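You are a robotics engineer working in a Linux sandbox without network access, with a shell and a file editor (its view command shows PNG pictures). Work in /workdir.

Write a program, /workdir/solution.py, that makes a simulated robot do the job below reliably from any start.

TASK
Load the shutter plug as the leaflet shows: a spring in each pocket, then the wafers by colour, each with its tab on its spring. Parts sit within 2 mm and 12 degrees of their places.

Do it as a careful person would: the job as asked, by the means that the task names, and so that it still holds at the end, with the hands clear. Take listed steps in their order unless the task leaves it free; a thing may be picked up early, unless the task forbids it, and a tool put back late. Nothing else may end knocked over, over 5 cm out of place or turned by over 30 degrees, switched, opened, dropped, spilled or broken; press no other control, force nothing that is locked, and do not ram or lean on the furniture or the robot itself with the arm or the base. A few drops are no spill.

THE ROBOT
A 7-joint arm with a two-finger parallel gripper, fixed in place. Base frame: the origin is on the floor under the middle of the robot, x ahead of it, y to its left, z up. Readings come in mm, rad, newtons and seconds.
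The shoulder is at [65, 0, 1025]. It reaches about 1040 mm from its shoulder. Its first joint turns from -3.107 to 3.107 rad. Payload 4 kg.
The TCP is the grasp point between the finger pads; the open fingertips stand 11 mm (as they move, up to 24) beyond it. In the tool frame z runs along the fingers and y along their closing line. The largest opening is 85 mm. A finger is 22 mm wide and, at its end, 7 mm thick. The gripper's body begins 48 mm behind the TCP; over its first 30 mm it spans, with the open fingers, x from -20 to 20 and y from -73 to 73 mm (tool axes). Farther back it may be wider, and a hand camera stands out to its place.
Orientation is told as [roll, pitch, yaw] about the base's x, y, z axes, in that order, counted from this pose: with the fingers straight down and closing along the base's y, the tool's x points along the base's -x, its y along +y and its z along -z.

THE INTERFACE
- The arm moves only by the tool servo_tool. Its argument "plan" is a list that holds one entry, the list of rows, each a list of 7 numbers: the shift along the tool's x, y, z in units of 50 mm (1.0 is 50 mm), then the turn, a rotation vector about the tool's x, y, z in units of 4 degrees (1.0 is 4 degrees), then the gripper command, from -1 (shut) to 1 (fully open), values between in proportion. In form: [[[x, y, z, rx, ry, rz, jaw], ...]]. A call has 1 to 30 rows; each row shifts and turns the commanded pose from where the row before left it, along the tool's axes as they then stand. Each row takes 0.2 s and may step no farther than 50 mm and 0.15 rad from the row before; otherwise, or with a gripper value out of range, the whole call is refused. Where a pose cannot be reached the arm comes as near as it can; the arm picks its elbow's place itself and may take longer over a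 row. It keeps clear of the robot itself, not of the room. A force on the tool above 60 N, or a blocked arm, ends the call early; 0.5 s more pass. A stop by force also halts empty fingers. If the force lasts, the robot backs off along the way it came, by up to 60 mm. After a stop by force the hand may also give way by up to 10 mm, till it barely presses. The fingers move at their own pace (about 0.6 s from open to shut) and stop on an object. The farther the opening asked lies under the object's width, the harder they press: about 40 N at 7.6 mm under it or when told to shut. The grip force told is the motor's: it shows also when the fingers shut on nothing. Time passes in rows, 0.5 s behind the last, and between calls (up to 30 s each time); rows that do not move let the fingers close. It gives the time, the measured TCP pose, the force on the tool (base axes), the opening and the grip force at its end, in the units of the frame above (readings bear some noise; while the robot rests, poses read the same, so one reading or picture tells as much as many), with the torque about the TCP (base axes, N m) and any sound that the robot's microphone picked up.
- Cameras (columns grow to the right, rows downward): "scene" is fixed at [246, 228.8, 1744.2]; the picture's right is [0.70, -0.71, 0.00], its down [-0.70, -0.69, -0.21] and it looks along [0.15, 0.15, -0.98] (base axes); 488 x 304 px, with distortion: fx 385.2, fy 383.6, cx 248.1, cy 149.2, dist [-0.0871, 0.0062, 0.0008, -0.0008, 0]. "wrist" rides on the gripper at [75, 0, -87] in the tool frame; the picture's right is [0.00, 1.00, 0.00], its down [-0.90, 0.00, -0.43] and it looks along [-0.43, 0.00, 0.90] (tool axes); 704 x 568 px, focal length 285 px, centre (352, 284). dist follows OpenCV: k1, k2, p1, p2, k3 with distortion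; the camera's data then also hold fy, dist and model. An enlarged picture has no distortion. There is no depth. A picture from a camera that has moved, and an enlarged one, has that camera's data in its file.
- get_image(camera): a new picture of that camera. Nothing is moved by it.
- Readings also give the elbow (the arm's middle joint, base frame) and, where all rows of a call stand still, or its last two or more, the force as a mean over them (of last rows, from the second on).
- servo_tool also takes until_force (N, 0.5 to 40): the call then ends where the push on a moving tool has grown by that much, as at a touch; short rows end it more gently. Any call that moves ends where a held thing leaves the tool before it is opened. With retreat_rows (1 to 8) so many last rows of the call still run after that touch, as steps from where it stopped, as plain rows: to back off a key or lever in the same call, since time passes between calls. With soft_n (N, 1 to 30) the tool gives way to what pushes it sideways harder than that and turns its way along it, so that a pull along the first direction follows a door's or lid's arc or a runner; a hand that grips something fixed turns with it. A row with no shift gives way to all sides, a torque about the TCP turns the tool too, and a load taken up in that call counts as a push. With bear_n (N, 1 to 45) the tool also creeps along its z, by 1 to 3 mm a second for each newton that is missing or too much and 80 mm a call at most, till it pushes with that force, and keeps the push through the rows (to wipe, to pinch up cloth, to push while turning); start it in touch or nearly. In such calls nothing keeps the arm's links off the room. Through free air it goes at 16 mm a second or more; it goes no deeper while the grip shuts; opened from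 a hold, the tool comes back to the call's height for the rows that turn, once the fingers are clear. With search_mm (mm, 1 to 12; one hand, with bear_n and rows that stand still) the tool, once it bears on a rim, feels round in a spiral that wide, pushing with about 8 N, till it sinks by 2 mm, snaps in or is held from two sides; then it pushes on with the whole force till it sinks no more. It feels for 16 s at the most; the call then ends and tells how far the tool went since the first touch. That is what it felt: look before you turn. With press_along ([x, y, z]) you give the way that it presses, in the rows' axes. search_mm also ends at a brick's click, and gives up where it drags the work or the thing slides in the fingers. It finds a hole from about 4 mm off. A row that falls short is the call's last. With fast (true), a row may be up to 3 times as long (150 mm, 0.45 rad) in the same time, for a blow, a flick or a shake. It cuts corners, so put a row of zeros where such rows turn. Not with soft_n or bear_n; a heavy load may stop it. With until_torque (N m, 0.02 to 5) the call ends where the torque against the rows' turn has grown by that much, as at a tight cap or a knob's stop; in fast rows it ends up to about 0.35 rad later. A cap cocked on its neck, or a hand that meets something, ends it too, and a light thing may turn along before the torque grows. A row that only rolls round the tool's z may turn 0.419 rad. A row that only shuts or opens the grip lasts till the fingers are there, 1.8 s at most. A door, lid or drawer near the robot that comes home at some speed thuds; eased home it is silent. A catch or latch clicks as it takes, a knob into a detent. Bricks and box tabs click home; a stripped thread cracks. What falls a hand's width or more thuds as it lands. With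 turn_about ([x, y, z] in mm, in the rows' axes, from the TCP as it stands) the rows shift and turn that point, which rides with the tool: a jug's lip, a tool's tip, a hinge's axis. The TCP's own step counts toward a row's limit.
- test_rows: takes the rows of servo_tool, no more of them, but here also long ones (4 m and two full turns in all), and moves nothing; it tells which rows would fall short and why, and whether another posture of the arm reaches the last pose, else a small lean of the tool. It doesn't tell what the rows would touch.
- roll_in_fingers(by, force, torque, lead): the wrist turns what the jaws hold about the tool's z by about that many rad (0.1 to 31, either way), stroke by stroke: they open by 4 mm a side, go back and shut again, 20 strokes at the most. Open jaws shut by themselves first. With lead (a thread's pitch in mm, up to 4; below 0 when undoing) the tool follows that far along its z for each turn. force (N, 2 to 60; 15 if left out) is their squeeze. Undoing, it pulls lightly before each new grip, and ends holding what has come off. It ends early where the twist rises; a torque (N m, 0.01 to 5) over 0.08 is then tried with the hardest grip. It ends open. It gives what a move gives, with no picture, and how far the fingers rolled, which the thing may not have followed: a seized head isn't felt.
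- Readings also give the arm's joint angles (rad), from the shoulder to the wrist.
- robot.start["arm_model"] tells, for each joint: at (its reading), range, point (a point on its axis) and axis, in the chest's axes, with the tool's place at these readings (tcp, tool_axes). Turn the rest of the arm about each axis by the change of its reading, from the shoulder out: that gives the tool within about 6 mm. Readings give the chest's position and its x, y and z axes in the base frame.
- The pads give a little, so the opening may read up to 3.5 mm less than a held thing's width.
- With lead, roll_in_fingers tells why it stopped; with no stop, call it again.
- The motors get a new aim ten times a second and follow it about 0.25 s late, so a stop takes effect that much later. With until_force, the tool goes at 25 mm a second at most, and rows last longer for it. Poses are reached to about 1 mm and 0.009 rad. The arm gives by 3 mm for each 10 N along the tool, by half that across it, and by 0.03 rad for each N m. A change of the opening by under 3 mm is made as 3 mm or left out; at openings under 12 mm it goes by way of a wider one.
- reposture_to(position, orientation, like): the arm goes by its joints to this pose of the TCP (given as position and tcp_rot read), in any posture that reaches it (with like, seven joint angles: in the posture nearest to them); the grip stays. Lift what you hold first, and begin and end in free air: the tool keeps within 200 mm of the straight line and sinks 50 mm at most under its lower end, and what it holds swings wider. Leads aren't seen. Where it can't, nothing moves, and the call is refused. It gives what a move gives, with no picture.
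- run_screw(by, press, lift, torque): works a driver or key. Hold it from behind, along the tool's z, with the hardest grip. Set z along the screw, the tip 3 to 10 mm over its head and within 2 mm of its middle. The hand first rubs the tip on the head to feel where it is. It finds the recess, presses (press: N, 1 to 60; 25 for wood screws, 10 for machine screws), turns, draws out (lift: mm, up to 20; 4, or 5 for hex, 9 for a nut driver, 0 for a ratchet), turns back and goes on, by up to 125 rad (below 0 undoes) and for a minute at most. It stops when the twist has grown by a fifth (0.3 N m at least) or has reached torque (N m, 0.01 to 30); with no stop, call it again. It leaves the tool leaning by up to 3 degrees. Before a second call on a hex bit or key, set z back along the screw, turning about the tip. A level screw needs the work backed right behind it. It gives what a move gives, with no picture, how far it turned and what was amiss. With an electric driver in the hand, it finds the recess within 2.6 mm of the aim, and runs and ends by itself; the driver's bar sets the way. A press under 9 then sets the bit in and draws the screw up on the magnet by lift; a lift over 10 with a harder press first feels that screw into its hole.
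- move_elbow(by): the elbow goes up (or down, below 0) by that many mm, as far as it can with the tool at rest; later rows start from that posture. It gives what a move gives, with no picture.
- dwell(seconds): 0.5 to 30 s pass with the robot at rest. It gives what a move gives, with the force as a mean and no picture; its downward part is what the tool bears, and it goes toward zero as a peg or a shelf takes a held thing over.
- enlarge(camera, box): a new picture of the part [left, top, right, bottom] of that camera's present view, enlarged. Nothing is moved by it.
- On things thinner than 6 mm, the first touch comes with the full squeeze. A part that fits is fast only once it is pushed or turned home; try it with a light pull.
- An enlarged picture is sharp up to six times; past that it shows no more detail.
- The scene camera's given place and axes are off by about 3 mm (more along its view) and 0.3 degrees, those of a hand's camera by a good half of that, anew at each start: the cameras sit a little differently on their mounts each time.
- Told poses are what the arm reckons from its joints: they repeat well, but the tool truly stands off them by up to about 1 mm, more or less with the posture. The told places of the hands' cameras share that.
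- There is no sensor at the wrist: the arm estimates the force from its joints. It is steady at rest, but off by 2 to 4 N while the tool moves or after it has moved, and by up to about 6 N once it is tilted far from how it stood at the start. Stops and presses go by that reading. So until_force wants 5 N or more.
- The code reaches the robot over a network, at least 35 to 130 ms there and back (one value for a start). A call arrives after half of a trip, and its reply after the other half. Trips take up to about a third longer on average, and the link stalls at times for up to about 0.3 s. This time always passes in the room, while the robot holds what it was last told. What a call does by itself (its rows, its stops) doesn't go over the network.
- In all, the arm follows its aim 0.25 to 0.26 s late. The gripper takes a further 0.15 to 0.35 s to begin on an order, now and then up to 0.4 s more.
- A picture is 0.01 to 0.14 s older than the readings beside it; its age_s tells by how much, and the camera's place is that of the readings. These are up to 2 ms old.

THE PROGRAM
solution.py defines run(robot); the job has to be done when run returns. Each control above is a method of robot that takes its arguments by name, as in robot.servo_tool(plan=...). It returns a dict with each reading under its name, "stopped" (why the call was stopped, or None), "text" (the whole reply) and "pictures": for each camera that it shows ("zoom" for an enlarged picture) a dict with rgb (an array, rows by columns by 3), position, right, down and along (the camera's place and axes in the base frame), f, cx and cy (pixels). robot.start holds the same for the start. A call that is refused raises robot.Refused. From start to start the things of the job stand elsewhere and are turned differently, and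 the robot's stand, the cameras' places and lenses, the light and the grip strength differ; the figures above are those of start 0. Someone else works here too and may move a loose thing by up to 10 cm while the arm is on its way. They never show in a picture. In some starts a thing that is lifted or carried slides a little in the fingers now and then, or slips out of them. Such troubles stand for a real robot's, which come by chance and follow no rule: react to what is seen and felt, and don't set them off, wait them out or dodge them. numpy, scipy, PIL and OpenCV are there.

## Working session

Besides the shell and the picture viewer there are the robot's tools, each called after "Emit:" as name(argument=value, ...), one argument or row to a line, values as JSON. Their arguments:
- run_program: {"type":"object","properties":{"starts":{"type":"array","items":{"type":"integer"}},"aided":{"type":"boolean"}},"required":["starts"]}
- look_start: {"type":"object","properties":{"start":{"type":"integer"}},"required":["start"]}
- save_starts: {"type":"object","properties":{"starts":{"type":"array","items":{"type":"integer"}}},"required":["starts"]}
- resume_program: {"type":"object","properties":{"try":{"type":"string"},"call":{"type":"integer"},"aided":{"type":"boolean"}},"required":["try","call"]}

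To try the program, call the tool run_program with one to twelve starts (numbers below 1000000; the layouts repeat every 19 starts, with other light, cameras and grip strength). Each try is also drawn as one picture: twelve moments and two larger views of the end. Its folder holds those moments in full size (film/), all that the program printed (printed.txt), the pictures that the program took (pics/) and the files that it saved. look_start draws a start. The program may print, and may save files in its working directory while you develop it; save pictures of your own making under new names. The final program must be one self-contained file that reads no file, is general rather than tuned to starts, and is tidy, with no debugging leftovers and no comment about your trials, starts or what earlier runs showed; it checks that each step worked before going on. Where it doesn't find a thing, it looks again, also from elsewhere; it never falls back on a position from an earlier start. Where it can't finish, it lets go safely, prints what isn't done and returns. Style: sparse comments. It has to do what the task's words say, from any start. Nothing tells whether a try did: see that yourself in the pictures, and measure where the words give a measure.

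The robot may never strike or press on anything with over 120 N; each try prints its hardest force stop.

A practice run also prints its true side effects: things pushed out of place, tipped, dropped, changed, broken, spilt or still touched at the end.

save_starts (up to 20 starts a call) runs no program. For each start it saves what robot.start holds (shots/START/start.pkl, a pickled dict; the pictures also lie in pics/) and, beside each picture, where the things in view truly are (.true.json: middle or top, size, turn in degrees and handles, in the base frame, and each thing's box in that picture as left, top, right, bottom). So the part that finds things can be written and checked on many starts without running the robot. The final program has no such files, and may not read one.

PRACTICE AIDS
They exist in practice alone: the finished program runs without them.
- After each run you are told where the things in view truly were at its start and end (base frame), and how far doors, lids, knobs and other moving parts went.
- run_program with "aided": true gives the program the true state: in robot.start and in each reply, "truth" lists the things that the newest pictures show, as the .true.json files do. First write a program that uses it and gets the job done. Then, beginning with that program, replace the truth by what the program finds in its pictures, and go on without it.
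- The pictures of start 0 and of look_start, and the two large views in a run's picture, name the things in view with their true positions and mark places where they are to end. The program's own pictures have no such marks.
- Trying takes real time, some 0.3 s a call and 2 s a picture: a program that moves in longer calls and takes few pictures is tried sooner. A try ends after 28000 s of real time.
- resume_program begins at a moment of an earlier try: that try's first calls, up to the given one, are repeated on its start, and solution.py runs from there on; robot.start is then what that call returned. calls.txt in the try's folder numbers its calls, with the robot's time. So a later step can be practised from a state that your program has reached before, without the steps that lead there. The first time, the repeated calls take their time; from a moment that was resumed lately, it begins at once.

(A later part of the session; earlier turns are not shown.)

```bash
cd /workdir && cat src/d_job.py
```

```text
CODE = ('copper', 'brass', 'steel', 'steel', 'copper', 'brass')
SPRING_ORDER = (0, 2, 4, 1, 3, 5)
BENCH, HIGH_LOOK, TILE_LOOK, CLOSE_LOOK = 740.0, 390.0, 250.0, 190.0
WAFER_SEAT, WAFER_GRIP, OVERHANG, PLATE = 13.0, 9, 9.0, np.array([55, 31.5])
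AJAR, LEAN, CORNER = 14.0, 68.2, np.array([-11.0, 0, TIP])
PAST_MIDDLE, LEAN_BACK = 1.3, -9.0
TILES = ((-100, 20), (-260, 20), (-260, -100), (-100, -100), (-100, -170), (60, -170), (60, -90), (-260, -170),
         (60, 20), (-400, 20), (-400, -100), (-260, 130), (220, -90), (220, 20), (220, -170), (-100, 130), (60, 130),
         (220, 130), (380, -130), (380, 0))


def tiles_round(x, y):
    return sorted(TILES, key=lambda tile: np.hypot(tile[0] - x, tile[1] - y))


def lean_for(point):
    """How far the hand has to lean outward to reach a point on the bench."""
    for lean in (0, 10, 20):
        R = down(azimuth(point) + 180, lean)
        if stretch(point - R @ [-8, 0, TIP + 15], R) < REACH + 4:
            return lean
    return 30


class Unfinished(Exception):
    """The job cannot go on."""


class Job:
    def __init__(self, robot):
        self.robot, self.arm = robot, Arm(robot)
        self.bench, self.wood, self.rack, self.metals, self.askew = BENCH, None, None, {}, []
        self.empty, self.felt, self.open, self.seated = list(range(6)), set(), list(range(6)), set()
        self.held, self.missed, self.misses, self.presses = np.array([0, 0, TIP + 4]), None, 0, 0
        self.chance = np.random.default_rng(0)
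        self.search_for(glints, 10, TILES)

    def place(self, x, y, z):
        return self.plug + rz(self.yaw) @ [x, y, z]

    def move(self, point, offset, yaw, lean=0.0):
        """Takes a point of the tool over everything on the bench to the given place."""
        leaning = lean or self.arm.R[2, 2] > -0.99
        self.arm.go(point - down(yaw, lean) @ offset, yaw, lean, self.bench + (130 if leaning else 100))

    def look_down(self, point, height, yaw, width=118, aside=(0, 0)):
        camera = np.append(point[:2], self.bench + height) + down(yaw)[:, :2] @ aside
        tool, out = camera - down(yaw) @ self.arm.mount, rz(self.yaw)[:, 1]
        tool += max(NEAREST - (tool - SHOULDER) @ out, 0) * out
        self.move(within_reach(tool, down(yaw)), np.zeros(3), yaw)
        return self.arm.look(point if width else None, width)

    def overview(self, x=0, y=70):
        tag('over')  #D
        view = self.look_down(self.place(x, y, 0), HIGH_LOOK, self.yaw - 90, None)
        return view, Map(view, self.place(0, 0, -AXIS_HEIGHT), self.yaw, (420, 260), 1.5)

    def hover(self, place):
        self.arm.go(within_reach(np.append(place[:2], READY[2]), FLIP), azimuth(place) - 180)

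    def measure_mount(self, places):
        """Finds how the hand camera sits, over the first of these places where the shut fingers show clearly."""
        self.arm.jaw = -1.0
        for k, place in enumerate(places):
            self.hover(place)
            mount, share = find_mount(self.arm.zoom([11, 0, 3], 118))
            log('mount', mount, share)  #D
            if share > 0.96 - 0.025 * k:
                self.arm.mount = mount
                return
        raise Missed('the fingers do not show clearly')

    def find_plug(self):
        arm = self.arm
        spots = cradle_spots(self.robot.get_image(camera='scene')['pictures']['scene'], BENCH)
        places = [spot + rz(azimuth(spot)) @ [x, y, 0] for spot in spots for x, y in ((40, 0), (90, 60), (90, -60))]
        places += [SHOULDER + rz(azimuth(arm.p) + turn) @ [600, 0, 0] for turn in (0, 35, 70, -35, -70)]
        arm.unwind()
        self.measure_mount(places)
        arm.grip(85)
        for place in places:
            self.hover(place)
            for ring in blue_spots(arm.look(), BENCH, place)[:6]:
                view = arm.look(ring)
                self.plug, self.yaw, share = fit_plug(view, *rough_plug(view, ring), 12)
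                log('plug', self.plug, self.yaw, share)  #D
                if share > 0.6:
                    self.neutral = plug_grey(view, self.plug, self.yaw)
                    return
        raise Unfinished('the plug was not found')

    def measure_plug(self, yaw, reach=45):
        """Fits the plug from close by, with the hand turned as it will work there."""
        fits = []
        self.move(self.place(0, 0, 40), [10, 0, TIP], yaw)
        for height in (36, 24):
            self.arm.go(self.place(0, 0, height) - self.arm.R @ [10, 0, TIP])
            tag('plug')  #D
            view = self.arm.look(self.place(0, 0, 10))
            fits.append(fit_plug(view, self.plug, self.yaw, reach, self.open))
            log('fit', fits[-1])  #D
        fits = [fit for fit in fits if fit[2] > 0.55]
        if not fits:
            raise Missed('the plug is not where it was')
        self.plug, self.yaw = np.mean([fit[0] for fit in fits], axis=0), np.mean([fit[1] for fit in fits])
        self.bench = self.plug[2] - AXIS_HEIGHT

    def follow_plug(self, view):
        plug, _, share = fit_plug(view, self.plug, self.yaw, 0, self.open, self.open, 20.0)
        log('follow', (plug - self.plug) @ rz(self.yaw), share)  #D
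        if share > 0.55:
            self.plug[:2] = plug[:2]

    def get_bearings(self):
        self.find_plug()
        self.measure_plug(self.yaw)
        _, flat = self.overview()
        self.wood = Wood(flat.rgb[flat.away(self.place(0, -60, 0)) < 130], self.neutral)
        self.leaflet_room = room_map(flat, leaflet_area(flat, self.wood))
        self.front = front_edge(flat)
        self.cradle, self.ledge = self.plug.copy(), self.place(-PLATE[0], 0, 8 - AXIS_HEIGHT)
        log('front', self.front)  #D

    def on_bench(self, point):
        return (point - self.plug) @ rz(self.yaw)[:, 1] > self.front + 8 and self.leaflet_room(point)[0] > 0

    def can_work(self, point, yaw):
        """Whether the hand, turned so, keeps clear of the leaflet and of the end of its last joint's range."""
        return self.leaflet_room(point + 100 * down(yaw)[:, 0])[0] > -25 and abs(wrap(yaw - azimuth(point))) > 7

    def search_for(self, sign, apart, tiles):
        """Begins the search for a new kind of part."""
        self.sign, self.apart, self.tiles, self.rounds = sign, apart, list(tiles), 0
        self.spots, self.awkward, self.dismissed = [], [], []

    def survey(self, point):
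        """Notes the places round a point that may hold a part of the kind that is being loaded."""
        tag('tile')  #D
        view = self.look_down(point, TILE_LOOK, self.yaw - 90, 264)
        for spot in spots_in(view, self.bench, self.wood, self.sign, self.apart):
            log('spot', (spot - self.plug) @ rz(self.yaw))  #D
            known = any(np.linalg.norm((spot - other)[:2]) < 10 for other in self.spots + self.awkward + self.dismissed)
            if not known and self.on_bench(spot) and not self.on_cradle(view.lift(spot, self.plug[2] + 8)):
                self.spots.append(spot)

    def survey_on(self, what):
        """Surveys the next part of the bench; when all were seen it begins anew, from other places."""
        if self.tiles:
            point = self.place(*self.tiles.pop(0), -AXIS_HEIGHT)
            if self.leaflet_room(point)[0] > -60:
                self.survey(point)
            return
        self.rounds += 1
        if self.rounds > 3:
            raise Unfinished(f'no {what} was found')
        self.tiles = [(x + 30 * self.rounds, y - 20 * self.rounds) for x, y in TILES]
        self.dismissed, self.rack = [], None

    def on_cradle(self, points):
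        return (abs((points - self.place(6.5, 0, 0)) @ rz(self.yaw)[:, :2]) < [35.5, 18]).all(-1)

    def sight_spring(self, spot):
        """Finds a spring from above: (view, point, yaw, floor), or None."""
        self.arm.jaw = jaw_for(AJAR)
        floor = np.append(spot[:2], self.bench)
        tag('sight')  #D
        view = self.look_down(floor, CLOSE_LOOK, self.yaw - 90)
        found = spring_at(view, floor, 11, self.wood)
        if found is None:
            return None
        point, yaw = found
        if self.wood.other(Map(view, point, 0, 12, 0.4)).mean() > 0.45:
            tag('sight2')  #D
            aside = self.look_down(point, CLOSE_LOOK, self.yaw - 90, aside=(0, 35))
            again = spring_at(aside, np.append(point[:2], self.bench), 11, self.wood)
            if again:
                rise = height_of(view, point, aside, again[0]) - point[2]
                log('rise', rise)  #D
                if 4 < rise < 45:
                    return view, view.lift(point, point[2] + rise), yaw, self.bench + rise
        return view, point, yaw, self.bench

    def best_grip(self, view, point, floor, grips):
        """(room, grip) of the roomiest of these grips: (yaw, the part's x in the tool, half the hand's width)."""
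        flat = Map(view, np.append(point[:2], floor), 0, 40, 0.25)
        things = self.on_cradle(flat.points)
        if floor == self.bench:
            things |= flat.wider_than(self.wood.other(flat), 6)
        for spot in self.spots + self.awkward:
            things |= (flat.away(spot) < 4) & (np.linalg.norm((spot - point)[:2]) > 7)
        room = room_map(flat, things & (flat.away(point) > 3))
        rated = []
        for yaw, x, half in grips:
            hand = np.array([(u - x, v, 0) for u in range(-11, 12, 2) for v in np.linspace(-half, half, 15)])
            if self.can_work(point - x * down(yaw)[:, 0], yaw):
                rated.append((min(room(point + hand @ down(yaw).T).min(), 4), (yaw, x, half)))
        if not rated:
            raise Missed('the leaflet is in the way')
        return max(rated, key=lambda r: r[0] - 0.004 * abs(wrap(r[1][0] - self.yaw)) - 0.02 * abs(r[1][1])
                   + 0.4 * r[1][2])

    def free_place(self):
        """A clear place on the bench, and a yaw at which the hand can lean over there."""
        _, flat = self.overview(0, -20)
        large = flat.wider_than(self.wood.other(flat), 8)
        things = large | (self.wood.metal(flat) > 0.8)
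        for spot in self.spots + self.awkward:
            things |= flat.away(spot) < 4
        room = room_map(flat, things | ~flat.seen)
        knuckle_room = room_map(flat, large & ((flat.points - self.plug) @ rz(self.yaw)[:, 1] > self.front + 5))
        hand = np.array([(u, v, 0) for u in range(-170, 21, 10) for v in (-20, 0, 20)])
        knuckles = np.array([(u, v, 0) for u in range(-110, -59, 10) for v in (-32, 32)])
        places = [(self.place(x, y, -AXIS_HEIGHT), self.yaw + turn) for x in range(-160, 161, 20)
                  for y in np.arange(min(self.front + 45, -70), -50, 10) for turn in (0, 180)]

        def merit(place):
            point, level, R = place[0], down(place[1]), down(place[1], LEAN)
            x, y, _ = (point - self.plug) @ rz(self.yaw)
            clear = min(room(point + hand @ level.T).min(), knuckle_room(point + knuckles @ level.T).min(), 30)
            return (clear + 0.2 * min(y - self.front, 75) - 0.03 * np.hypot(x, y + 90)
                    - 10 * max(stretch(point - R @ CORNER, R) - REACH + 5, 0))

        return max(places, key=merit)

    def check_hold(self, width, slack=0.8):
        if abs(self.arm.gap - width) > slack:
            raise Missed('the fingers do not hold the part')

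    def take_standing(self, view, top, floor, lean=0.0):
        """Takes up a standing spring by its top; gives its foot's place in the tool."""
        arm, foot = self.arm, top - SPRING_TOP * UP
        yaws = azimuth(top) + np.arange(165, 196, 3) if lean else self.yaw + np.arange(0, 360, 3)
        room, (yaw, _, _) = self.best_grip(view, top, floor, [(yaw, 7.5, 15) for yaw in yaws])
        log('grip', room, yaw, lean)  #D
        back = 4 if room < 2.5 else 0
        offset = np.array([np.clip(8.5 - room, 7.5, 9.3) + back, 0, TIP + 6.5 - SPRING_TOP])
        up = -down(yaw, lean)[:, 2]
        self.move(top + 20 * up, offset, yaw, lean)
        arm.align(offset, top + 16 * up)
        if not arm.lower(6, 10):
            raise Missed('something is in the way of the fingers')
        if back:
            arm.shift(back, 0, 0)
        held = self.held = arm.R.T @ (foot - arm.p) * [1, 0, 1]
        arm.grip(0)
        log('held', held, arm.gap)  #D
        self.check_hold(4.0)
        arm.shift(0, 0, -15, 5, 0)
        return held

    def set_down(self, place, held, yaw, lean=0.0, over=True):
        """Sets what is held on the bench, with the tool's point held at that place, and lets go."""
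        arm, R = self.arm, down(yaw, lean)
        if over:
            self.move(place + 35 * UP, held, yaw, lean * (lean < 40))
        arm.go(place + 25 * UP - R @ held, yaw, lean)
        arm.go(place + 6 * UP - R @ held)
        tag('down'); arm.look(arm.at(held), 160)  #D
        arm.touch(np.round(-2.2 * R[2]), 30)
        log('set down', arm.at(held) - place)  #D
        if lean > 40:
            arm.shift(2, 0, -1)
            arm.grip(arm.gap - 1.5)
            arm.grip(arm.gap + 1.6)
        arm.grip(arm.gap + 10)
        arm.shift(0, 0, -25, 5)

    def lay_out(self, view, middle, yaw, floor, size, place, heading):
        """Moves a lying part of size (length, width) to a place, with its length along the hand's heading."""
        arm = self.arm
        grips = [(yaw + 90 * k, x * (size[k % 2] / 2 + 9), size[1 - k % 2] / 2 + 17)
                 for k in range(4) for x in (0, 0.4, -0.4, 0.75, -0.75)]
        _, (turn, x, half) = self.best_grip(view, middle, floor, grips)
        log('flat grip', _, turn - yaw, x, half)  #D
        width = 2 * half - 34
        held = self.held = np.array([x, 0, TIP])
        arm.jaw = jaw_for(max(width + 8, AJAR))
        under = np.append(middle[:2], floor)
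        self.move(under + 18 * UP, held, turn)
        arm.align(held, under + 12 * UP)
        if not arm.lower(7):
            raise Missed('something is in the way of the fingers')
        arm.touch_floor((0, 0, 2), held, floor, 3 if floor == self.bench else 5)
        tag('flat'); arm.look(arm.at(held), 160)  #D
        arm.grip(max(width - 5, 0))
        log('flat held', arm.gap, arm.at(held) - under)  #D
        self.check_hold(width, 1.8)
        arm.shift(0, 0, -10, 3, 0)
        self.set_down(place, held, heading + turn - yaw)

    def take_by_corner(self, point, heading, width):
        """Grips a lying part with the hand leaning far over, the fingers' lower corners at a point of the bench."""
        arm = self.arm
        arm.jaw = jaw_for(max(width + 8, AJAR))
        self.move(point + 25 * UP, CORNER, heading, LEAN)
        arm.align(CORNER, point + 12 * UP)
        arm.shift(-8, 0, 3)
        tag('corner'); arm.look(point, 118)  #D
        arm.touch_floor((-2, 0, 1), CORNER, self.bench)
        log('corner', (arm.at(CORNER) - point) @ down(heading))  #D
        tag('corner'); arm.look(point, 118)  #D
        arm.grip(max(width - 5, 0))
        tag('corner'); arm.look(point, 118)  #D
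        log('corner held', arm.gap)  #D
        self.check_hold(width, 1.8)
< truncated lines 308-625 >
...             # The narrow ends slip from under the fingertips unless these reach well past them.
                depth -= 2.5 * (axis == 1)
                merit = (3 * np.clip(depth - 1.2, -9, 0) + min(depth, 8) / 4 + (0, -2, 1)[axis] - abs(x + 2) / 8
                         + turn[:, 1] @ down(yaw)[:, 0] / 2 + self.chance.uniform(0, 0.1 * self.misses))
                grips.append((merit, depth, tips, width, yaw, axis))
        return max(grips, key=lambda grip: grip[0])[1:]

    def drag_wafer(self, things, body):
        """Draws a wafer away from what keeps the fingers from it, with the shut fingertips pressed on it."""
        arm, top = self.arm, body[body[:, 2] > body[:, 2].max() - 3].mean(0)
        walls = cKDTree(things[things[:, 2] > top[2], :2])
        room = lambda points, most: min(walls.query(points[:, :2])[0].min(), most)
        pad = np.array([(u, v, 0) for u in range(-11, 12, 2) for v in range(-7, 8, 2)])
        plans = []
        for yaw, x, (u, v) in product(range(0, 360, 15), (0, 8, -8), ((1, 0), (-1, 0), (0, 1), (0, -1))):
            R = down(yaw)
            if self.can_work(top, yaw):
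                clear = min(room(top + (pad + [s * u - x, s * v, 0]) @ R.T, 2.5) for s in (0, 10, 20))
                gain = sum(room(body + R @ [s * u, s * v, 0], 10) for s in (4, 10, 20))
                merit = 20 * clear + gain - abs(x) / 4 + self.chance.uniform(0, self.misses)
                plans.append((merit, clear, yaw, x, u, v))
        _, clear, yaw, x, u, v = max(plans)
        log('drag', clear, yaw, x, down(yaw) @ [u, v, 0] @ rz(self.yaw))  #D
        if clear < 1.5:
            raise Missed('the fingers have no room at the wafer')
        arm.jaw = -1.0
        self.move(top + 30 * UP, [x, 0, TIP], yaw)
        arm.align([x, 0, TIP], top + 12 * UP)
        arm.touch((0, 0, 2), 20)
        tag('drag'); arm.look(top, 160)  #D
        if arm.at([0, 0, TIP])[2] > body[:, 2].max() + 2.5:
            raise Missed('something is in the way of the fingers')
        arm.shift(0, 0, 1)
        for _ in range(4):
            if arm.shift(5 * u, 5 * v, 0, 2) @ [u, v, 0] > 2.5:
                break
        tag('drag'); arm.look(top, 160)  #D
        arm.shift(0, 0, -15, 5)
        return top + down(yaw) @ [12 * u, 12 * v, 0]

    def regrip_flat(self, middle, side):
        """Lays a wafer that is held flat on the cradle's plate, its top overhanging, and takes it anew aslant.

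        Its top lies toward that side of the tool's x. Gives its lower end's place in the tool.
        """
        arm, along = self.arm, rz(self.yaw)[:, 0]
        on_edge = [middle + side * (11 - OVERHANG), 0, TIP]
        self.move(self.ledge + 14 * UP, on_edge, self.yaw + 90 - 90 * side)
        arm.align(on_edge, self.ledge + 6 * UP)
        arm.touch((0, 0, 2), 12)
        log('laid', (arm.at(on_edge) - self.ledge) @ rz(self.yaw), arm.gap)  #D
        foot = arm.at(on_edge) + (22 - OVERHANG) * along + UP
        arm.grip(22)
        tag('prop'); arm.look(self.ledge, 160)  #D
        on_edge = [9.5 - OVERHANG, 0, TIP]
        self.move(self.ledge + 14 * UP, on_edge, self.yaw, LEAN - 92)
        arm.align(on_edge, self.ledge + 6 * UP)
        arm.touch((1, 0, 2), 12)
        tag('prop'); arm.look(self.ledge, 160)  #D
        arm.grip(9)
        log('regrip', (arm.at(on_edge) - self.ledge) @ rz(self.yaw), arm.gap)  #D
        tag('prop'); arm.look(self.ledge, 160)  #D
        self.check_hold(14.0, 1.5)
        foot = arm.R.T @ (foot - arm.p) * [1, 0, 1]
        arm.shift(-4, 0, -10)
        return foot

    def shift_wafer(self, things, body, turn, place, heading):
        """Brings a loose wafer one step nearer to standing free; gives its new place."""
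        arm = self.arm
        depth, tips, width, yaw, pinch = self.best_wafer_grip(things, body, turn)
        log('shift', depth, tips - body.mean(0), width, yaw, pinch)  #D
        if depth < 0.8:
            return self.drag_wafer(things, body)
        self.reach_round(body, tips, width, yaw)
        top, body, middle = turn[:, 1] @ arm.R, (body - arm.p) @ arm.R, self.held[0]
        if pinch == 2:
            arm.grip(0)
        holds = 1.2 < arm.gap < width + 2 if pinch == 2 else arm.pinch(width)
        tilt = np.degrees(np.arctan2(top[0], -top[2]))
        log('flat held', arm.gap, arm.at([0, 0, TIP]) - tips, 'tilt', tilt, middle)  #D
        if not holds or arm.shift(0, 0, -8)[2] < -5:
            arm.grip(arm.gap + 10)
            raise Missed('the fingers do not hold the wafer')
        if pinch == 0 and abs(arm.gap - 14) < 1 and abs(abs(tilt) - 90) < 10 and abs(middle) < 6:
            foot, lean = self.regrip_flat(middle, np.sign(tilt)), LEAN
        else:
            lean = min(tilt, LEAN) if -35 < tilt < (110 if pinch else 50) else LEAN if abs(tilt) > 135 else 0
            lean *= pinch != 1
            up = down(heading, lean)[2]
            lowest = min((body @ up).min(), CORNER @ up, CORNER * [-1, 1, 1] @ up)
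            foot = (body.mean(0) + up * (lowest - body.mean(0) @ up)) * [1, 0, 1]
        self.set_down(place, foot, heading, lean)
        return place

    def loose_wafer(self, spot, slot):
        """(top, direction of the tab) once the slot's wafer at this spot stands ready to be taken, or None."""
        free = None
        for _ in range(10):
            self.arm.unwind()
            found = self.sight_wafer(np.append(spot[:2], self.bench + 15), 12, [CODE[slot]])
            if found is None:
                if free:
                    self.survey(spot)
                return None
            things, body, turn = found
            self.spots = []
            if turn[2, 1] > 0.985:
                if self.grip_from_above(things, body, bearing(-side_of(slot) * turn[:, 0]), 4, True)[0] > WAFER_GRIP:
                    return (body - WAFER @ turn.T)[0] + 11 * turn[:, 1], turn[:, 0]
            free = free or self.free_place()
            spot = self.shift_wafer(things, body, turn, *free)
        raise Missed('the wafer does not stand up')

    def clear_plug(self):
        """Takes away a wafer that lies on the plug or its cradle; False if there is none."""
        found = self.sight_wafer(self.place(3, 0, 0), 36, CODE, self.plug[2] - 3)
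        if found:
            self.spots.insert(0, self.shift_wafer(*found, *self.free_place()))
        return bool(found)

    def fetch_wafer(self, slot):
        """Takes up the slot's wafer by its faces; gives the place of its lower end in the tool."""
        arm, offset = self.arm, np.array([4.0, 0, TIP - WAFER_GRIP])
        found, stale = None, self.rack is not None
        while found is None:
            loose = bool(self.spots)
            if loose:
                self.dismissed.append(self.spots.pop(0))
                found = self.loose_wafer(self.dismissed[-1], slot)
            else:
                found = self.racked_wafer(CODE[slot])
                if found or self.spots:
                    continue
                if stale:
                    self.rack, stale = None, False
                else:
                    self.survey_on(f'{CODE[slot]} wafer')
        self.dismissed = []
        top, tab = found
        self.move(top + (WAFER_GRIP + 9) * UP, offset, bearing(-side_of(slot) * tab))
        if loose: tag('lpre'); arm.look(top); log('ltop', top)  #D
        if not loose:
            tag('pre')  #D
            seen, share = wafer_from_side(arm.look(top), top, arm.R, 45)
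            log('side', (seen - top) @ arm.R, share)  #D
            if share < 0.5 or np.linalg.norm(seen - top) > 3.5:
                self.askew.append(top)
                raise Missed('the wafer is not where it was')
            top = seen
        arm.align(offset, top + (WAFER_GRIP + 4) * UP)
        if not arm.lower(7, WAFER_GRIP - 3):
            raise Missed('something is in the way of the fingers')
        held = self.held = arm.R.T @ (top - 22 * UP - arm.p) * [1, 0, 1]
        arm.grip(0)
        log('held', held, arm.gap)  #D
        self.check_hold(2.0)
        arm.shift(0, 0, -15, 3, 0)
        return held

    def seat_wafer(self, slot, held):
        """Sets the wafer's end into its slot, as far as the fingers clear the others, and lets it down."""
        arm = self.arm
        goal = lambda: self.place((slot - 2.5) * PITCH, -0.17 - 0.28 * side_of(slot), 17.5)
        self.move(goal() + 8 * UP, held, self.yaw - 90)
        self.check_hold(2.0)
        tag('wheld')  #D
        self.follow_plug(arm.look(self.place((slot - 2.5) * PITCH, 0, 10)))
        for across, along in ((0, 0), (0.6, 0), (-0.6, 0), (0, 0.5), (0, -0.5), (1.2, 0), (-1.2, 0)):
            arm.align(held + [across, along, 0], goal())
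            log('slot', slot, across, along, (arm.at(held) - self.plug) @ rz(self.yaw))  #D
            if arm.lower(*np.diff(np.round(np.linspace(0, self.tips_over_seat() - 2, 6)))):
                log('release', (arm.at(held) - self.plug) @ rz(self.yaw), self.tips_over_seat())  #D
                arm.shift(0, 0, -2)
                tag('wrel'); arm.look(self.place((slot - 2.5) * PITCH, 0, 10))  #D
                arm.grip(AJAR)
                arm.shift(0, 0, -14, 4)
                return self.press_down(slot)
            log('blocked at', (arm.at(held) - self.plug) @ rz(self.yaw))  #D
            if arm.at(held)[2] < self.plug[2] + 7:
                # It stands on the spring, which a stroke toward the pocket sets upright.
                arm.stroke(2 * side_of(slot))
            arm.shift(0, 0, -round(goal()[2] - arm.at(held)[2] + 2))
            tag('wblock'); arm.look(self.place((slot - 2.5) * PITCH, 0, 10))  #D
            self.check_hold(2.0)
        raise Missed('the wafer does not go into its slot')

    def seat_of(self, slot):
        return self.place((slot - 2.5) * PITCH, 0, WAFER_SEAT)

    def tips_over_seat(self):
        return self.arm.at([0, 0, TIP])[2] - self.plug[2] - WAFER_SEAT

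    def press_down(self, slot):
        """Brings the shut fingertips down to where a seated wafer's top is, in case it has stuck on its way."""
        arm = self.arm
        tag('wcheck'); arm.look(arm.at([4, 0, 40]))  #D
        arm.grip(0)
        for _ in range(3):
            way = round(self.tips_over_seat() - 0.3)
            if way < 1 or arm.lower(*[3] * (way // 3), *[1] * (way % 3)):
                break
            log('stuck', self.tips_over_seat())  #D
            # Drawing its top toward the tab levers its foot off the pocket's floor.
            arm.stroke(3 * side_of(slot))
        log('pressed', self.tips_over_seat())  #D
        stuck = self.tips_over_seat() > 1.6
        arm.shift(0, 0, -20, 5, 0)
        if stuck:
            return self.pull_wafer(self.seat_of(slot), self.yaw)
        self.seated.add(slot)
        self.open = [other for other in self.open if other != slot]

    def press_again(self, slot):
        self.move(self.seat_of(slot) + 19 * UP, [4, 0, TIP], self.yaw - 90)
        self.press_down(slot)

    def press_raised(self):
        """Presses down a wafer that is seen to stand higher than the others; False if there is none."""
        tag('level')  #D
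        view = self.look_down(self.place(0, 0, 11), CLOSE_LOOK, self.yaw, 150, (0, -130))
        ends = wafer_ends(view, self.plug, self.yaw)
        log('ends', ends, ends.max() - np.median(ends))  #D
        if ends.max() < np.median(ends) + 1.2:
            return False
        slot = int(ends.argmax())
        self.seated.discard(slot)
        self.presses += 1
        if self.presses > 4:
            raise Unfinished('a wafer stays too high')
        self.press_again(slot)
        return True

    def pull_wafer(self, top, yaw):
        """Takes a wafer that is not right out of its slot, in the plug or the rack, and sets it on the bench."""
        arm, offset = self.arm, np.array([0, 0, TIP])
        place, heading = self.free_place()
        arm.grip(9)
        self.move(top + 26 * UP, offset, yaw - 90)
        arm.align(offset, top + 20 * UP)
        arm.touch((0, 0, 2), 40)
        self.held = offset + [0, 0, 20]
        arm.grip(0)
        log('pulled', arm.gap, arm.at(offset) - top)  #D
        self.check_hold(2.0)
        arm.shift(0, 0, -30, 3, 0)
        self.set_down(place, self.held, heading)
        self.spots.insert(0, place)

    def next_wafer(self):
        """Loads one more wafer, or takes out one that is wrong; False when all are in or a spring is missing."""
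        tag('slots')  #D
        view, plug, yaw = self.inspect(self.yaw - 90)
        states = slot_states(view, plug, yaw, plug_grey(view, plug, yaw))
        log('tabs', states)  #D
        self.open = [slot for slot in range(6) if states[slot] is None]
        self.seated -= set(self.open)
        odd = any(states[slot] != ((CODE[slot], True) if slot in self.seated else None) for slot in range(6))
        if odd and self.clear_plug():
            return True
        for slot in range(6):
            if states[slot] not in (None, (CODE[slot], True)):
                self.pull_wafer(self.seat_of(slot), self.yaw)
                return True
            if states[slot] and slot not in self.seated:
                self.press_again(slot)
                return True
        self.empty = [slot for slot, state in pocket_states(view, plug, yaw, self.open).items() if state == 'empty']
        if self.empty:
            return False
        if not self.open:
            return self.press_raised()
        self.seat_wafer(self.open[0], self.fetch_wafer(self.open[0]))
        return True

    def work(self):
        self.repeat(self.get_bearings)
        self.repeat(self.next_spring)
        self.repeat(lambda: self.measure_plug(self.yaw - 90, 20))
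        for _ in range(3):
            self.search_for(patches, 16, tiles_round(100, -60))
            self.repeat(self.next_wafer)
            if not self.empty:
                self.move(self.place(0, 0, 40), [10, 0, TIP], self.yaw); tag('end'); self.arm.look(self.place(0, 0, 10))  #D
                return
            self.search_for(glints, 10, tiles_round(0, -60))
            self.repeat(self.next_spring)
        raise Unfinished('the springs do not stay in')

    def withdraw(self):
        """Leaves the hand empty and well above the bench."""
        for step in (self.let_go, lambda: self.arm.rise(READY[2])):
            try:
                step()
            except (Missed, ValueError, self.robot.Refused) as problem:
                print('While withdrawing:', problem)


def run(robot):
    job = Job(robot)
    try:
        job.work()
        print('Done: six springs and six wafers are in.')
    except Exception as problem:
        if not isinstance(problem, Unfinished): traceback.print_exc(file=sys.stdout)  #D
        springs = [slot + 1 for slot in sorted(job.empty)]
        wafers = [slot + 1 for slot in range(6) if slot not in job.seated]
        print(f'Not done ({problem}). Counted from the blue end, springs {springs} and wafers {wafers} are not in.')
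    job.withdraw()
```

```bash
cd /workdir && sed -n 305,630p src/d_job.py
```

```text
        tag('corner'); arm.look(point, 118)  #D
        log('corner held', arm.gap)  #D
        self.check_hold(width, 1.8)
        arm.shift(25, 0, -10, 4)

    def set_right(self, spot):
        """Stands a lying, raised or far spring on a clear part of the bench."""
        self.arm.unwind()
        place, heading = self.free_place()
        log('free', (place - self.plug) @ rz(self.yaw), heading)  #D
        found = self.sight_spring(spot)
        if found is None:
            return
        view, point, yaw, floor = found
        if yaw is None:
            lean = lean_for(point)
            self.set_down(place, self.take_standing(view, point, floor, lean), heading, lean)
        else:
            self.lay_out(view, point, yaw, floor, (11, 4), place, heading)
        self.spots.insert(0, place)
        found = yaw is not None and self.sight_spring(place)
        if not found or found[2] is None:
            return
        heading += (found[2] - heading + 90) % 180 - 90
        middle, R = np.append(found[1][:2], self.bench), down(heading, LEAN)
        # The pads have to cover the spring's middle, or they squeeze it out.
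        self.take_by_corner(middle + PAST_MIDDLE * down(heading)[:, 0], heading, 4)
        foot = CORNER + R.T @ ((5.5 - PAST_MIDDLE) * down(heading)[:, 0] + 2 * UP)
        self.set_down(place, foot, heading, LEAN_BACK, False)

    def fetch_spring(self, wanted):
        """Takes up a spring; those that stand on the bench within easy reach come first."""
        while True:
            if self.spots:
                spot = self.spots.pop(0)
                found = self.sight_spring(spot)
                if found:
                    view, point, yaw, floor = found
                    if yaw is None and floor == self.bench and not lean_for(point):
                        return self.take_standing(view, point, floor)
                    if all(np.linalg.norm(point - other) > 4 for other in self.awkward):
                        self.awkward.append(point)
            elif self.awkward and (len(self.awkward) >= wanted or not self.tiles):
                self.set_right(self.awkward.pop(0))
            else:
                self.survey_on('further spring')

    def seat_spring(self, slot, held):
        """Lowers the spring just outside its pocket, draws it in against the pocket's wall and lets it down."""
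        arm, side = self.arm, side_of(slot)
        goal = lambda: self.place((slot - 2.5) * PITCH, side * (POCKET_Y + 1.4), 13.9)
        self.move(goal() + 14 * UP, held, self.yaw)
        self.check_hold(4.0)
        tag('held')  #D
        self.follow_plug(arm.look(self.place(0, 0, 10), 130))
        for along in (0, 0.6, -0.6, 1.2, -1.2):
            arm.align(held + [along, 0, 0], goal())
            log('slot', slot, along, (arm.at(held) - self.plug) @ rz(self.yaw))  #D
            if arm.lower(6):
                arm.shift(0, -2 * side, 0)
                log('drawn', (arm.at(held) - self.plug) @ rz(self.yaw))  #D
                if side * (arm.at(held) - self.plug) @ rz(self.yaw)[:, 1] > POCKET_Y - 0.1:
                    arm.shift(0, -side, 0)
                if arm.lower(3) or arm.at(held)[2] < self.plug[2] + 5.8:
                    log('release', (arm.at(held) - self.plug) @ rz(self.yaw), arm.reply['contact_force'])  #D
                    arm.grip(AJAR)
                    arm.shift(0, 0, -20, 5, 0)
                    return
            log('blocked at', (arm.at(held) - self.plug) @ rz(self.yaw))  #D
            tag('sblock'); arm.look(self.place(0, 0, 10), 130)  #D
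            arm.shift(0, 0, -round(goal()[2] - arm.at(held)[2] + 2))
            self.check_hold(4.0)
        raise Missed('the spring does not go into its pocket')

    def inspect(self, yaw):
        """Looks straight down on the plug, which may have slid in its cradle; gives the picture, its place and yaw."""
        self.arm.jaw = jaw_for(AJAR)
        for width in (160, 264, 160):
            view = self.look_down(self.place(-3, 0, 9), CLOSE_LOOK, yaw, width)
            slid = slid_by(view, self.plug, self.yaw)
            if slid is None:
                continue
            plug, turn, share = max((fit_plug(view, self.place(slid, y, 0), self.yaw, 0, self.open, stiff=20.0)
                                     for y in np.arange(-1.8, 1.9, 0.6)), key=lambda fit: fit[2])
            log('slid', slid, (plug - self.plug) @ rz(self.yaw), share)  #D
            self.plug = self.place(slid * (abs(slid) > 0.7), 0, 0)
            if width == 160:
                return (view, plug, turn) if share > 0.4 else (view, self.plug, self.yaw)
        raise Missed('the plug is not seen clearly')

    def reseat_spring(self, slot):
        """Feels for a spring that stands out of its pocket and, if there is one, puts it in anew."""
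        arm, offset = self.arm, np.array([7.5, 0, TIP])
        mouth = self.place((slot - 2.5) * PITCH, side_of(slot) * POCKET_Y, PLUG_R + 0.7)
        arm.jaw = jaw_for(AJAR)
        self.move(mouth + 16 * UP, offset, self.yaw)
        arm.align(offset, mouth + 12 * UP)
        arm.lower(6, 3, 3)
        self.held = offset + [0, 0, 7]
        arm.grip(0)
        arm.shift(0, 0, -15, 5, 0)
        log('perched', slot, arm.gap)  #D
        if arm.gap > 2:
            self.seat_spring(slot, self.held)
        else:
            self.felt.add(slot)

    def clear_spring(self, view, ignore):
        """Takes away a spring that lies on the plug or its cradle; False if there is none."""
        arm = self.arm
        middle, yaw, score = coil_at(view, self.place(3, 0, 4), 36, self.wood, ignore)
        log('stray', (middle - self.plug) @ rz(self.yaw), yaw, score)  #D
        if score < 0.06 or not self.on_cradle(middle):
            return False
        line = np.linspace(-5.5, 5.5, 12)[:, None] * rz(yaw)[:, 0]
        floors = self.cradle_height(middle + line)
        line += view.lift(middle, self.bench + np.median(floors) + 2)
        line[:, 2] += (floors - np.median(floors)).clip(0)
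        body = (line[:, None] + 2 * np.vstack([rz(yaw).T[1:], -rz(yaw).T[1:]])).reshape(-1, 3)
        things = Map(view, middle, 0, 45, 1.0).points.reshape(-1, 3)
        things[:, 2] = self.bench + self.cradle_height(things)
        grips = []
        for turn, x in product(range(0, 360, 90), range(-12, 13)):
            depth, tips, width = self.grip_from_above(things, body, yaw + turn, x, True)
            merit = min(depth, 4) - abs(x) / 8 - width / 5 + self.chance.uniform(0, 0.2 * self.misses)
            grips.append((merit, tips, width, yaw + turn))
        _, tips, width, yaw = max(grips, key=lambda grip: grip[0])
        log('stray grip', _, (tips - self.plug) @ rz(self.yaw), width, yaw)  #D
        place, heading = self.free_place()
        self.reach_round(body, tips, width, yaw)
        arm.grip(max(width - 5, 0))
        log('stray held', arm.gap)  #D
        self.check_hold(width, 1.8)
        arm.shift(0, 0, -15, 3, 0)
        self.set_down(place, self.held, heading)
        self.spots.insert(0, place)
        return True

    def next_spring(self):
        """Loads one more spring; False when all are in."""
        tag('check')  #D
        view, plug, yaw = self.inspect(self.yaw)
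        states = pocket_states(view, plug, yaw, self.open)
        empty = self.empty = [slot for slot in SPRING_ORDER if states.get(slot) == 'empty']
        perched = [slot for slot in SPRING_ORDER if states.get(slot) == 'perched' and slot not in self.felt]
        if not perched and not empty:
            return False
        loaded = [(slot, POCKET_Y, 7.5) for slot in range(6) if states.get(slot, 'filled') == 'filled']
        loaded += [(slot, y, 12) for slot in self.seated for y in (-4, 0, 4)]
        if self.clear_spring(view, [plug + rz(yaw) @ [(k - 2.5) * PITCH, side_of(k) * y, z] for k, y, z in loaded]):
            return True
        if perched:
            self.reseat_spring(perched[0])
        else:
            self.felt.discard(empty[0])
            self.seat_spring(empty[0], self.fetch_spring(len(empty)))
        return True

    def repeat(self, step):
        """Repeats a step till it finds nothing left to do."""
        self.misses = 0
        while self.misses < 20 and self.arm.reply['t'] < 6000:
            try:
                if self.missed is not None:
                    self.recover()
                if not step():
                    return
            except (Missed, ValueError, self.robot.Refused) as miss:
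                print('Trying again:', miss)
                if not isinstance(miss, Missed): traceback.print_exc(file=sys.stdout)  #D
                log('MISSED', miss, self.arm.p, self.arm.gap, self.arm.reply['joint angles'])  #D
                self.misses += 1
                if self.missed is None:
                    self.missed = self.arm.p
        raise Unfinished('too many attempts failed')

    def let_go(self):
        """Backs off and puts down what is still held."""
        arm = self.arm
        arm.read(arm.reply, sync=True)
        arm.rise(arm.p[2] + 25)
        tag('missed'); arm.look(arm.at([5, 0, 35]), 200)  #D
        if arm.gap > 1 and arm.reply['grasp_force'] > 5:
            arm.unwind()
            self.missed, heading = self.free_place()
            self.set_down(self.missed, self.held, heading)

    def recover(self):
        """Frees the hand after a miss and looks for what may have fallen there."""
        self.let_go()
        self.arm.unwind()
        self.dismissed, self.rack = [], None
        if self.wood:
            self.survey(self.missed)
            self.spots.sort(key=lambda spot: np.linalg.norm((spot - self.missed)[:2]))
        self.missed = None

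    def find_rack(self):
        self.arm.jaw, self.metals = 1.0, {}
        for x, y in ((80, 40), (120, 130), (80, -60), (-120, 40)):
            view, _ = self.overview(x, y)
            self.rack = find_rack(view, self.place(80, -40, RACK_HEIGHT - AXIS_HEIGHT), self.wood)
            log('rack', self.rack)  #D
            if self.rack:
                centre, yaw = self.rack
                self.rack = centre, self.yaw + (yaw - self.yaw + 90) % 180 - 90
                return
        raise Unfinished('the wafer rack was not found')

    def racked_wafer(self, metal):
        """(top, direction of the tab) of a wafer of this metal in the rack, or None; one that is askew is set aside."""
        if self.rack is None:
            self.find_rack()
        self.arm.jaw = jaw_for(AJAR)
        for k in sorted(range(6), key=lambda k: self.metals.get(k) != metal):
            if self.metals.get(k, metal) != metal:
                continue
            centre, yaw = self.rack
            along = [(k - 2.5) * RACK_PITCH, 0, WAFER_TOP - RACK_HEIGHT]
            top = centre + rz(yaw) @ along
            tag('wafer')  #D
            found = wafer_from_above(self.look_down(top, CLOSE_LOOK, yaw - 90), top, yaw)
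            log('wafer', k, found)  #D
            self.metals[k] = found and found[3]
            if found:
                top, yaw, tab = found[:3]
                self.rack = top - rz(yaw) @ along, yaw
                if self.metals[k] == metal:
                    self.metals[k] = None
                    if tab and all(np.linalg.norm(top - other) > 3 for other in self.askew):
                        return top, tab * rz(yaw)[:, 1]
                    return self.pull_wafer(top, yaw)

    def cradle_height(self, points):
        """How high the cradle, the plug and its wafers stand over the bench at these places."""
        x, y, _ = np.moveaxis((points - self.cradle) @ rz(self.yaw), -1, 0)
        along, y = (points - self.plug) @ rz(self.yaw)[:, 0], abs(y)
        barrel = lambda radius: (y < radius) * (AXIS_HEIGHT + np.sqrt(np.maximum(radius ** 2 - y ** 2, 0)))
        plate = 8 * (abs(x) < PLATE[0]) * (y < PLATE[1])
        bolts = 12.5 * (np.hypot(abs(x) - 46, y - 22.5) < 5.3)
        walls = AXIS_HEIGHT * (abs(x - 2.2) < 20) * (y < 17.5)
        fork = 41 * (abs(x - 30) < 9) * (y < 11.5)
        wafers = (AXIS_HEIGHT + WAFER_SEAT) * np.isin(np.round(along / PITCH + 2.5), list(self.seated)) * (y < 6)
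        return np.maximum.reduce([plate, bolts, walls, fork, wafers, barrel(PLUG_R) * (abs(along) < 23),
                                  barrel(13.3) * (abs(along + 26) < 3.5)])

    def sight_wafer(self, near, reach, metals, over=0):
        """Finds a loose wafer of one of these metals from three sides: (things round it, body, axes), or None."""
        self.arm.jaw = jaw_for(AJAR)
        tag('three', 3)  #D
        views = [self.look_down(near, CLOSE_LOOK, self.yaw - 90, 190, aside) for aside in ((0, 0), (85, 85), (85, -85))]
        seen = Outlines(views, near, self.bench, self.wood)
        for _ in range(3):
            seeds = seen.seeds(reach)
            seeds = seeds[seeds[:, 2] > over]
            if len(seeds) < 20:
                break
            middle, turn, share = seen.fit(seeds)
            body = WAFER @ turn.T + middle
            log('pose', (middle - self.plug) @ rz(self.yaw) + [0, 0, 36], turn[2], share, len(seeds), metal_of(seen.colour(middle, turn), self.neutral))  #D
            if share < 0.72:
                break
            tops, others = self.things_round(seen, body)
            floors = tops[cKDTree(tops[:, :2]).query(body[:, :2], 21)[1], 2]
            under_ring = ((body - self.plug) @ rz(self.yaw)[:, 0] < -17) & (body[:, 2] < self.plug[2] - 13)
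            sunk = ((floors.min(1) > body[:, 2] + 3) & ~(under_ring & self.on_cradle(body))).mean() > 0.12
            sure = share > 0.9 or middle[2] < self.bench + 22
            log('sunk', sunk, sure)  #D
            if sure and not sunk and metal_of(seen.colour(middle, turn), self.neutral) in metals:
                # A wafer that seems to lie a little under its support lies on it.
                under = np.median(floors[:, 0]) + 1 - middle[2]
                return np.vstack([tops, others]), body + under * (0 < under < 4) * UP, turn
            seen.erase(body)

    def things_round(self, seen, body):
        """Points round a wafer: on the tops of bench, cradle and racks, and on other wafers."""
        flat = Map(seen.views[0], np.append(body.mean(0)[:2], self.bench + RACK_HEIGHT), 0, 45, 1.0)
        beside = lambda points: (abs((points - self.cradle) @ rz(self.yaw)[:, :2]) > PLATE + 4).any(-1)
        racks = flat.wider_than(flat.closed(flat.wider_than(self.wood.other(flat), 8), 16), 12) & beside(flat.points)
        tops, others = flat.points.copy(), seen.others(body)
        tops[..., 2] = self.bench + np.where(racks, RACK_HEIGHT, self.cradle_height(tops))
        return tops.reshape(-1, 3), others[beside(others)]

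    def grip_from_above(self, things, body, yaw, x, faces):
        """Plans a grip from above with the part's middle at the tool's x: (depth, place of the tips, width)."""
        R = down(yaw)
        origin = body.mean(0) - x * R[:, 0]
        between = abs((body - origin) @ R[:, 0]) < 11
        if between.mean() < 0.3 or not self.can_work(origin, yaw):
            return -99, origin, 0
        body = body[between]
        across = (body - origin) @ R[:, 1]
        origin, width = origin + (across.max() + across.min()) / 2 * R[:, 1], np.ptp(across)
        along, out = abs((things - origin) @ R[:, :2]).T
        swept = (along < 12.5) & (out > min(width, 14) / 2 - 1)
        # Above its tip a finger grows thicker.
        out = out - max(width + 6, AJAR) / 2
        clear = things[:, 2] - np.where(out < 8.5, 0, 1.8 * out - 12)
        tips = max(clear[swept].max(initial=self.bench), body[:, 2].min(), body[:, 2].max() - 12)
        sides = [body] if faces else [body[across < across.min() + 1], body[across > across.max() - 1]]
        return min(side[:, 2].max() for side in sides) - tips, np.append(origin[:2], tips), width

    def reach_round(self, body, tips, width, yaw):
        """Brings the open fingers down on both sides of a loose part, as far as they can go."""
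        arm, over = self.arm, np.append(tips[:2], body[:, 2].max() + 4)
        arm.jaw = jaw_for(max(width + 6, AJAR))
        self.move(over + 6 * UP, [0, 0, TIP], yaw)
        arm.align([0, 0, TIP], over)
        arm.touch((0, 0, 2), over[2] - tips[2] + 4, False)
        tag('flat'); arm.look(body.mean(0), 160)  #D
        x, _, z = ((body - arm.p) @ arm.R).T
        self.held = np.array([(x.max() + x.min()) / 2, 0, max(z.max(), TIP)])

    def best_wafer_grip(self, things, body, turn):
        """The best grip: (depth, place of the tips, width, yaw, pinched parts: 0 sides, 1 ends, 2 faces)."""
        grips = []
        for axis, square, x in product(range(3), (-90, 90), range(-12, 13, 2)):
            if abs(turn[2, axis]) < 0.75:
                yaw = bearing(turn[:, axis]) + square
                depth, tips, width = self.grip_from_above(things, body, yaw, x, axis == 2)
                # The narrow ends slip from under the fingertips unless these reach well past them.
                depth -= 2.5 * (axis == 1)
                merit = (3 * np.clip(depth - 1.2, -9, 0) + min(depth, 8) / 4 + (0, -2, 1)[axis] - abs(x + 2) / 8
                         + turn[:, 1] @ down(yaw)[:, 0] / 2 + self.chance.uniform(0, 0.1 * self.misses))
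                grips.append((merit, depth, tips, width, yaw, axis))
        return max(grips, key=lambda grip: grip[0])[1:]
```

```bash
cd /workdir && ls runs/070_start2007 && sed -n 765,815p runs/070_start2007/calls.txt | cut -c1-220; cat /tmp/sheet.py; ls runs/070_start2007/pics | tail -100 | grep png | tr '\n' ' '
```

```text
calls.txt
film
film.png
pics
printed.txt
solution.py
765 1347.1 s servo_tool
766 1349.5 s servo_tool
767 1352.5 s servo_tool
768 1353.7 s servo_tool
769 1354.9 s servo_tool
770 1356.1 s servo_tool
771 1357.3 s servo_tool
772 1358.5 s servo_tool
773 1359.7 s servo_tool
774 1361.7 s servo_tool
775 1363.7 s servo_tool
776 1367.7 s servo_tool
777 1368.9 s servo_tool
778 1369.0 s enlarge
779 1372.7 s servo_tool
780 1374.1 s servo_tool
781 1375.5 s servo_tool
782 1378.3 s servo_tool
783 1379.7 s servo_tool
784 1381.5 s servo_tool
785 1383.7 s servo_tool
786 1384.9 s servo_tool
787 1386.3 s servo_tool
788 1387.9 s servo_tool
789 1391.7 s servo_tool
790 1391.8 s enlarge
791 1395.5 s servo_tool
792 1395.6 s enlarge
793 1400.6 s servo_tool
794 1400.7 s enlarge
795 1402.9 s servo_tool
796 1403.0 s enlarge
797 1404.7 s servo_tool
798 1404.8 s enlarge
799 1406.9 s servo_tool
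800 1407.0 s enlarge
801 1409.7 s servo_tool
802 1409.8 s enlarge
803 1412.3 s servo_tool
804 1412.4 s enlarge
805 1414.2 s servo_tool
806 1414.4 s enlarge
807 1416.6 s servo_tool
808 1416.7 s enlarge
809 1418.7 s servo_tool
810 1418.8 s enlarge
811 1421.4 s servo_tool
812 1421.5 s enlarge
813 1423.9 s servo_tool
814 1424.0 s enlarge
815 1427.0 s servo_tool
import sys,glob,re
from PIL import Image, ImageDraw
d=sys.argv[1]; a,b=int(sys.argv[2]),int(sys.argv[3]); cols=int(sys.argv[4]) if len(sys.argv)>4 else 5
fs=sorted(glob.glob(d+'/pics/*.png'),key=lambda f:int(re.search(r'(\d+)_\w+\.png',f).group(1)))
fs=[f for f in fs if a<=int(re.search(r'(\d+)_\w+\.png',f).group(1))<=b]
w=1800//cols; h=int(w*568/704)
W=Image.new('RGB',(w*cols,h*((len(fs)+cols-1)//cols)))
for i,f in enumerate(fs):
    im=Image.open(f).resize((w,h)); ImageDraw.Draw(im).text((3,3),f.split('/')[-1],fill='red'); W.paste(im,(w*(i%cols),h*(i//cols)))
W.save('/tmp/m.png'); print([f.split('/')[-1] for f in fs])
900_zoom.png 902_zoom.png 904_zoom.png 906_zoom.png 908_zoom.png 910_zoom.png 912_zoom.png 914_zoom.png 916_zoom.png 918_zoom.png 920_zoom.png 922_zoom.png 924_zoom.png 926_zoom.png 928_zoom.png 930_zoom.png 932_zoom.png 934_zoom.png 936_zoom.png 938_zoom.png 940_zoom.png 943_zoom.png 945_zoom.png 947_zoom.png 949_zoom.png 951_zoom.png 953_zoom.png 955_zoom.png 957_zoom.png 959_zoom.png 961_zoom.png 963_zoom.png 965_zoom.png 967_zoom.png 969_zoom.png 971_zoom.png 973_zoom.png 975_zoom.png 977_zoom.png 979_zoom.png 981_zoom.png 983_zoom.png 985_zoom.png 987_zoom.png 989_zoom.png 991_zoom.png 993_zoom.png 995_zoom.png 997_zoom.png 999_zoom.png 
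```

```bash
cd /workdir && cat > solution.py <<'EOF'
def run(robot):
    print(robot.start['position'], robot.start['tcp_rot'], robot.start['finger_gap'])
    for t in robot.start.get('truth', []):
        print('start', t)
    for cam in ('scene', 'wrist'):
        r = robot.get_image(camera=cam)
        for t in r.get('truth', []):
            print(cam, t)
EOF
/usr/bin/env python3 /tmp/sheet.py runs/070_start2007 830 860 4; ls runs/070_start2007/pics | grep png | sort -n | sed -n '200,260p' | tr '\n' ' '
```

```text
['841_zoom.png', '853_zoom.png', '855_zoom.png', '857_zoom.png', '859_zoom.png']
1062_zoom.png 1064_zoom.png 1066_zoom.png 1068_zoom.png 1070_zoom.png 1072_zoom.png 
```

Emit:
resume_program(
  try="070_start2007",
  call=792,
  aided=true,
)

```text
start 2007: the program ran to its end; ended at 1396 s after 2 calls; force stops 0; side effects: none; picture: runs/071_start2007/film.png
truly, at the start (base frame, mm): spring holder middle [389.0, 453.0, 750.0], turned -45.0 degrees
truly, at the end (base frame, mm): wafer spring middle [543.0, 353.0, 778.0], turned 150.0 degrees; wafer spring middle [518.0, 355.0, 778.0], turned -104.0 degrees; brass wafer middle [570.0, 180.0, 763.0], turned -28.0 degrees; wafer spring middle [524.0, 371.0, 778.0], turned 147.0 degrees; wafer spring middle [536.0, 337.0, 778.0], turned 156.0 degrees; steel wafer middle [450.0, 272.0, 751.0], turned -135.0 degrees; wafer spring middle [555.0, 463.0, 742.0], turned -33.0 degrees; copper wafer middle [520.0, 366.0, 778.0], turned -45.0 degrees; wafer spring middle [527.0, 346.0, 778.0], turned -82.0 degrees; brass wafer middle [522.0, 360.0, 778.0], turned 135.0 degrees; shutter plug middle [530.0, 354.0, 776.0], turned -45.0 degrees; wafer holder middle [606.0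, 159.0, 749.0], turned -28.0 degrees; spring holder middle [389.0, 453.0, 750.0], turned -45.0 degrees; leaflet middle [602.0, 571.0, 873.0], turned -47.0 degrees
3.0, 789.0]}
scene {'name': 'wafer holder', 'centre': [606.0, 159.0, 749.0], 'size': [172.0, 36.0, 19.0], 'yaw': -28.0, 'tilt': 0, 'foot_top_z': [740.0, 759.0]}
scene {'name': 'spring holder', 'centre': [389.0, 453.0, 750.0], 'size': [132.0, 36.0, 20.0], 'yaw': -45.0, 'tilt': 0, 'foot_top_z': [740.0, 759.0]}
scene {'name': 'leaflet', 'centre': [602.0, 571.0, 873.0], 'size': [420.0, 193.0, 265.0], 'yaw': -47.0, 'tilt': 0, 'foot_top_z': [740.0, 1005.0]}
wrist {'name': 'wafer spring', 'centre': [543.0, 353.0, 778.0], 'size': [4.0, 4.0, 11.0], 'yaw': 150.0, 'tilt': 0, 'foot_top_z': [772.0, 784.0]}
wrist {'name': 'wafer spring', 'centre': [518.0, 355.0, 778.0], 'size': [4.0, 4.0, 11.0], 'yaw': -104.0, 'tilt': 1, 'foot_top_z': [772.0, 784.0]}
wrist {'name': 'brass wafer', 'centre': [570.0, 180.0, 763.0], 'size': [2.0, 14.0, 22.0], 'yaw': -28.0, 'tilt': 0, 'foot_top_z': [752.0, 774.0]}
wrist {'name': 'wafer spring', 'centre': [524.0, 371.0, 778.0], 'size': [4.0, 4.0, 11.0], 'yaw': 147.0, 'tilt': 1, 'foot_top_z': [772.0, 784.0]}
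wrist {'name': 'wafer spring', 'centre': [536.0, 337.0, 778.0], 'size': [4.0, 4.0, 11.0], 'yaw': 156.0, 'tilt': 0, 'foot_top_z': [772.0, 784.0]}
wrist {'name': 'steel wafer', 'centre': [450.0, 272.0, 751.0], 'size': [2.0, 14.0, 22.0], 'yaw': -135.0, 'tilt': 0, 'foot_top_z': [740.0, 762.0]}
wrist {'name': 'wafer spring', 'centre': [555.0, 463.0, 742.0], 'size': [4.0, 4.0, 11.0], 'yaw': -33.0, 'tilt': 90, 'foot_top_z': [739.0, 745.0]}
wrist {'name': 'copper wafer', 'centre': [520.0, 366.0, 778.0], 'size': [2.0, 14.0, 22.0], 'yaw': -45.0, 'tilt': 3, 'foot_top_z': [767.0, 790.0]}
wrist {'name': 'wafer spring', 'centre': [527.0, 346.0, 778.0], 'size': [4.0, 4.0, 11.0], 'yaw': -82.0, 'tilt': 0, 'foot_top_z': [772.0, 784.0]}
wrist {'name': 'brass wafer', 'centre': [522.0, 360.0, 778.0], 'size': [2.0, 14.0, 22.0], 'yaw': 135.0, 'tilt': 3, 'foot_top_z': [767.0, 790.0]}
wrist {'name': 'shutter plug', 'centre': [530.0, 354.0, 776.0], 'size': [59.0, 26.0, 26.0], 'yaw': -45.0, 'tilt': 0, 'foot_top_z': [763.0, 789.0]}
wrist {'name': 'wafer holder', 'centre': [606.0, 159.0, 749.0], 'size': [172.0, 36.0, 19.0], 'yaw': -28.0, 'tilt': 0, 'foot_top_z': [740.0, 759.0]}
wrist {'name': 'spring holder', 'centre': [389.0, 453.0, 750.0], 'size': [132.0, 36.0, 20.0], 'yaw': -45.0, 'tilt': 0, 'foot_top_z': [740.0, 759.0]}
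wrist {'name': 'leaflet', 'centre': [602.0, 571.0, 873.0], 'size': [420.0, 193.0, 265.0], 'yaw': -47.0, 'tilt': 0, 'foot_top_z': [740.0, 1005.0]}
```

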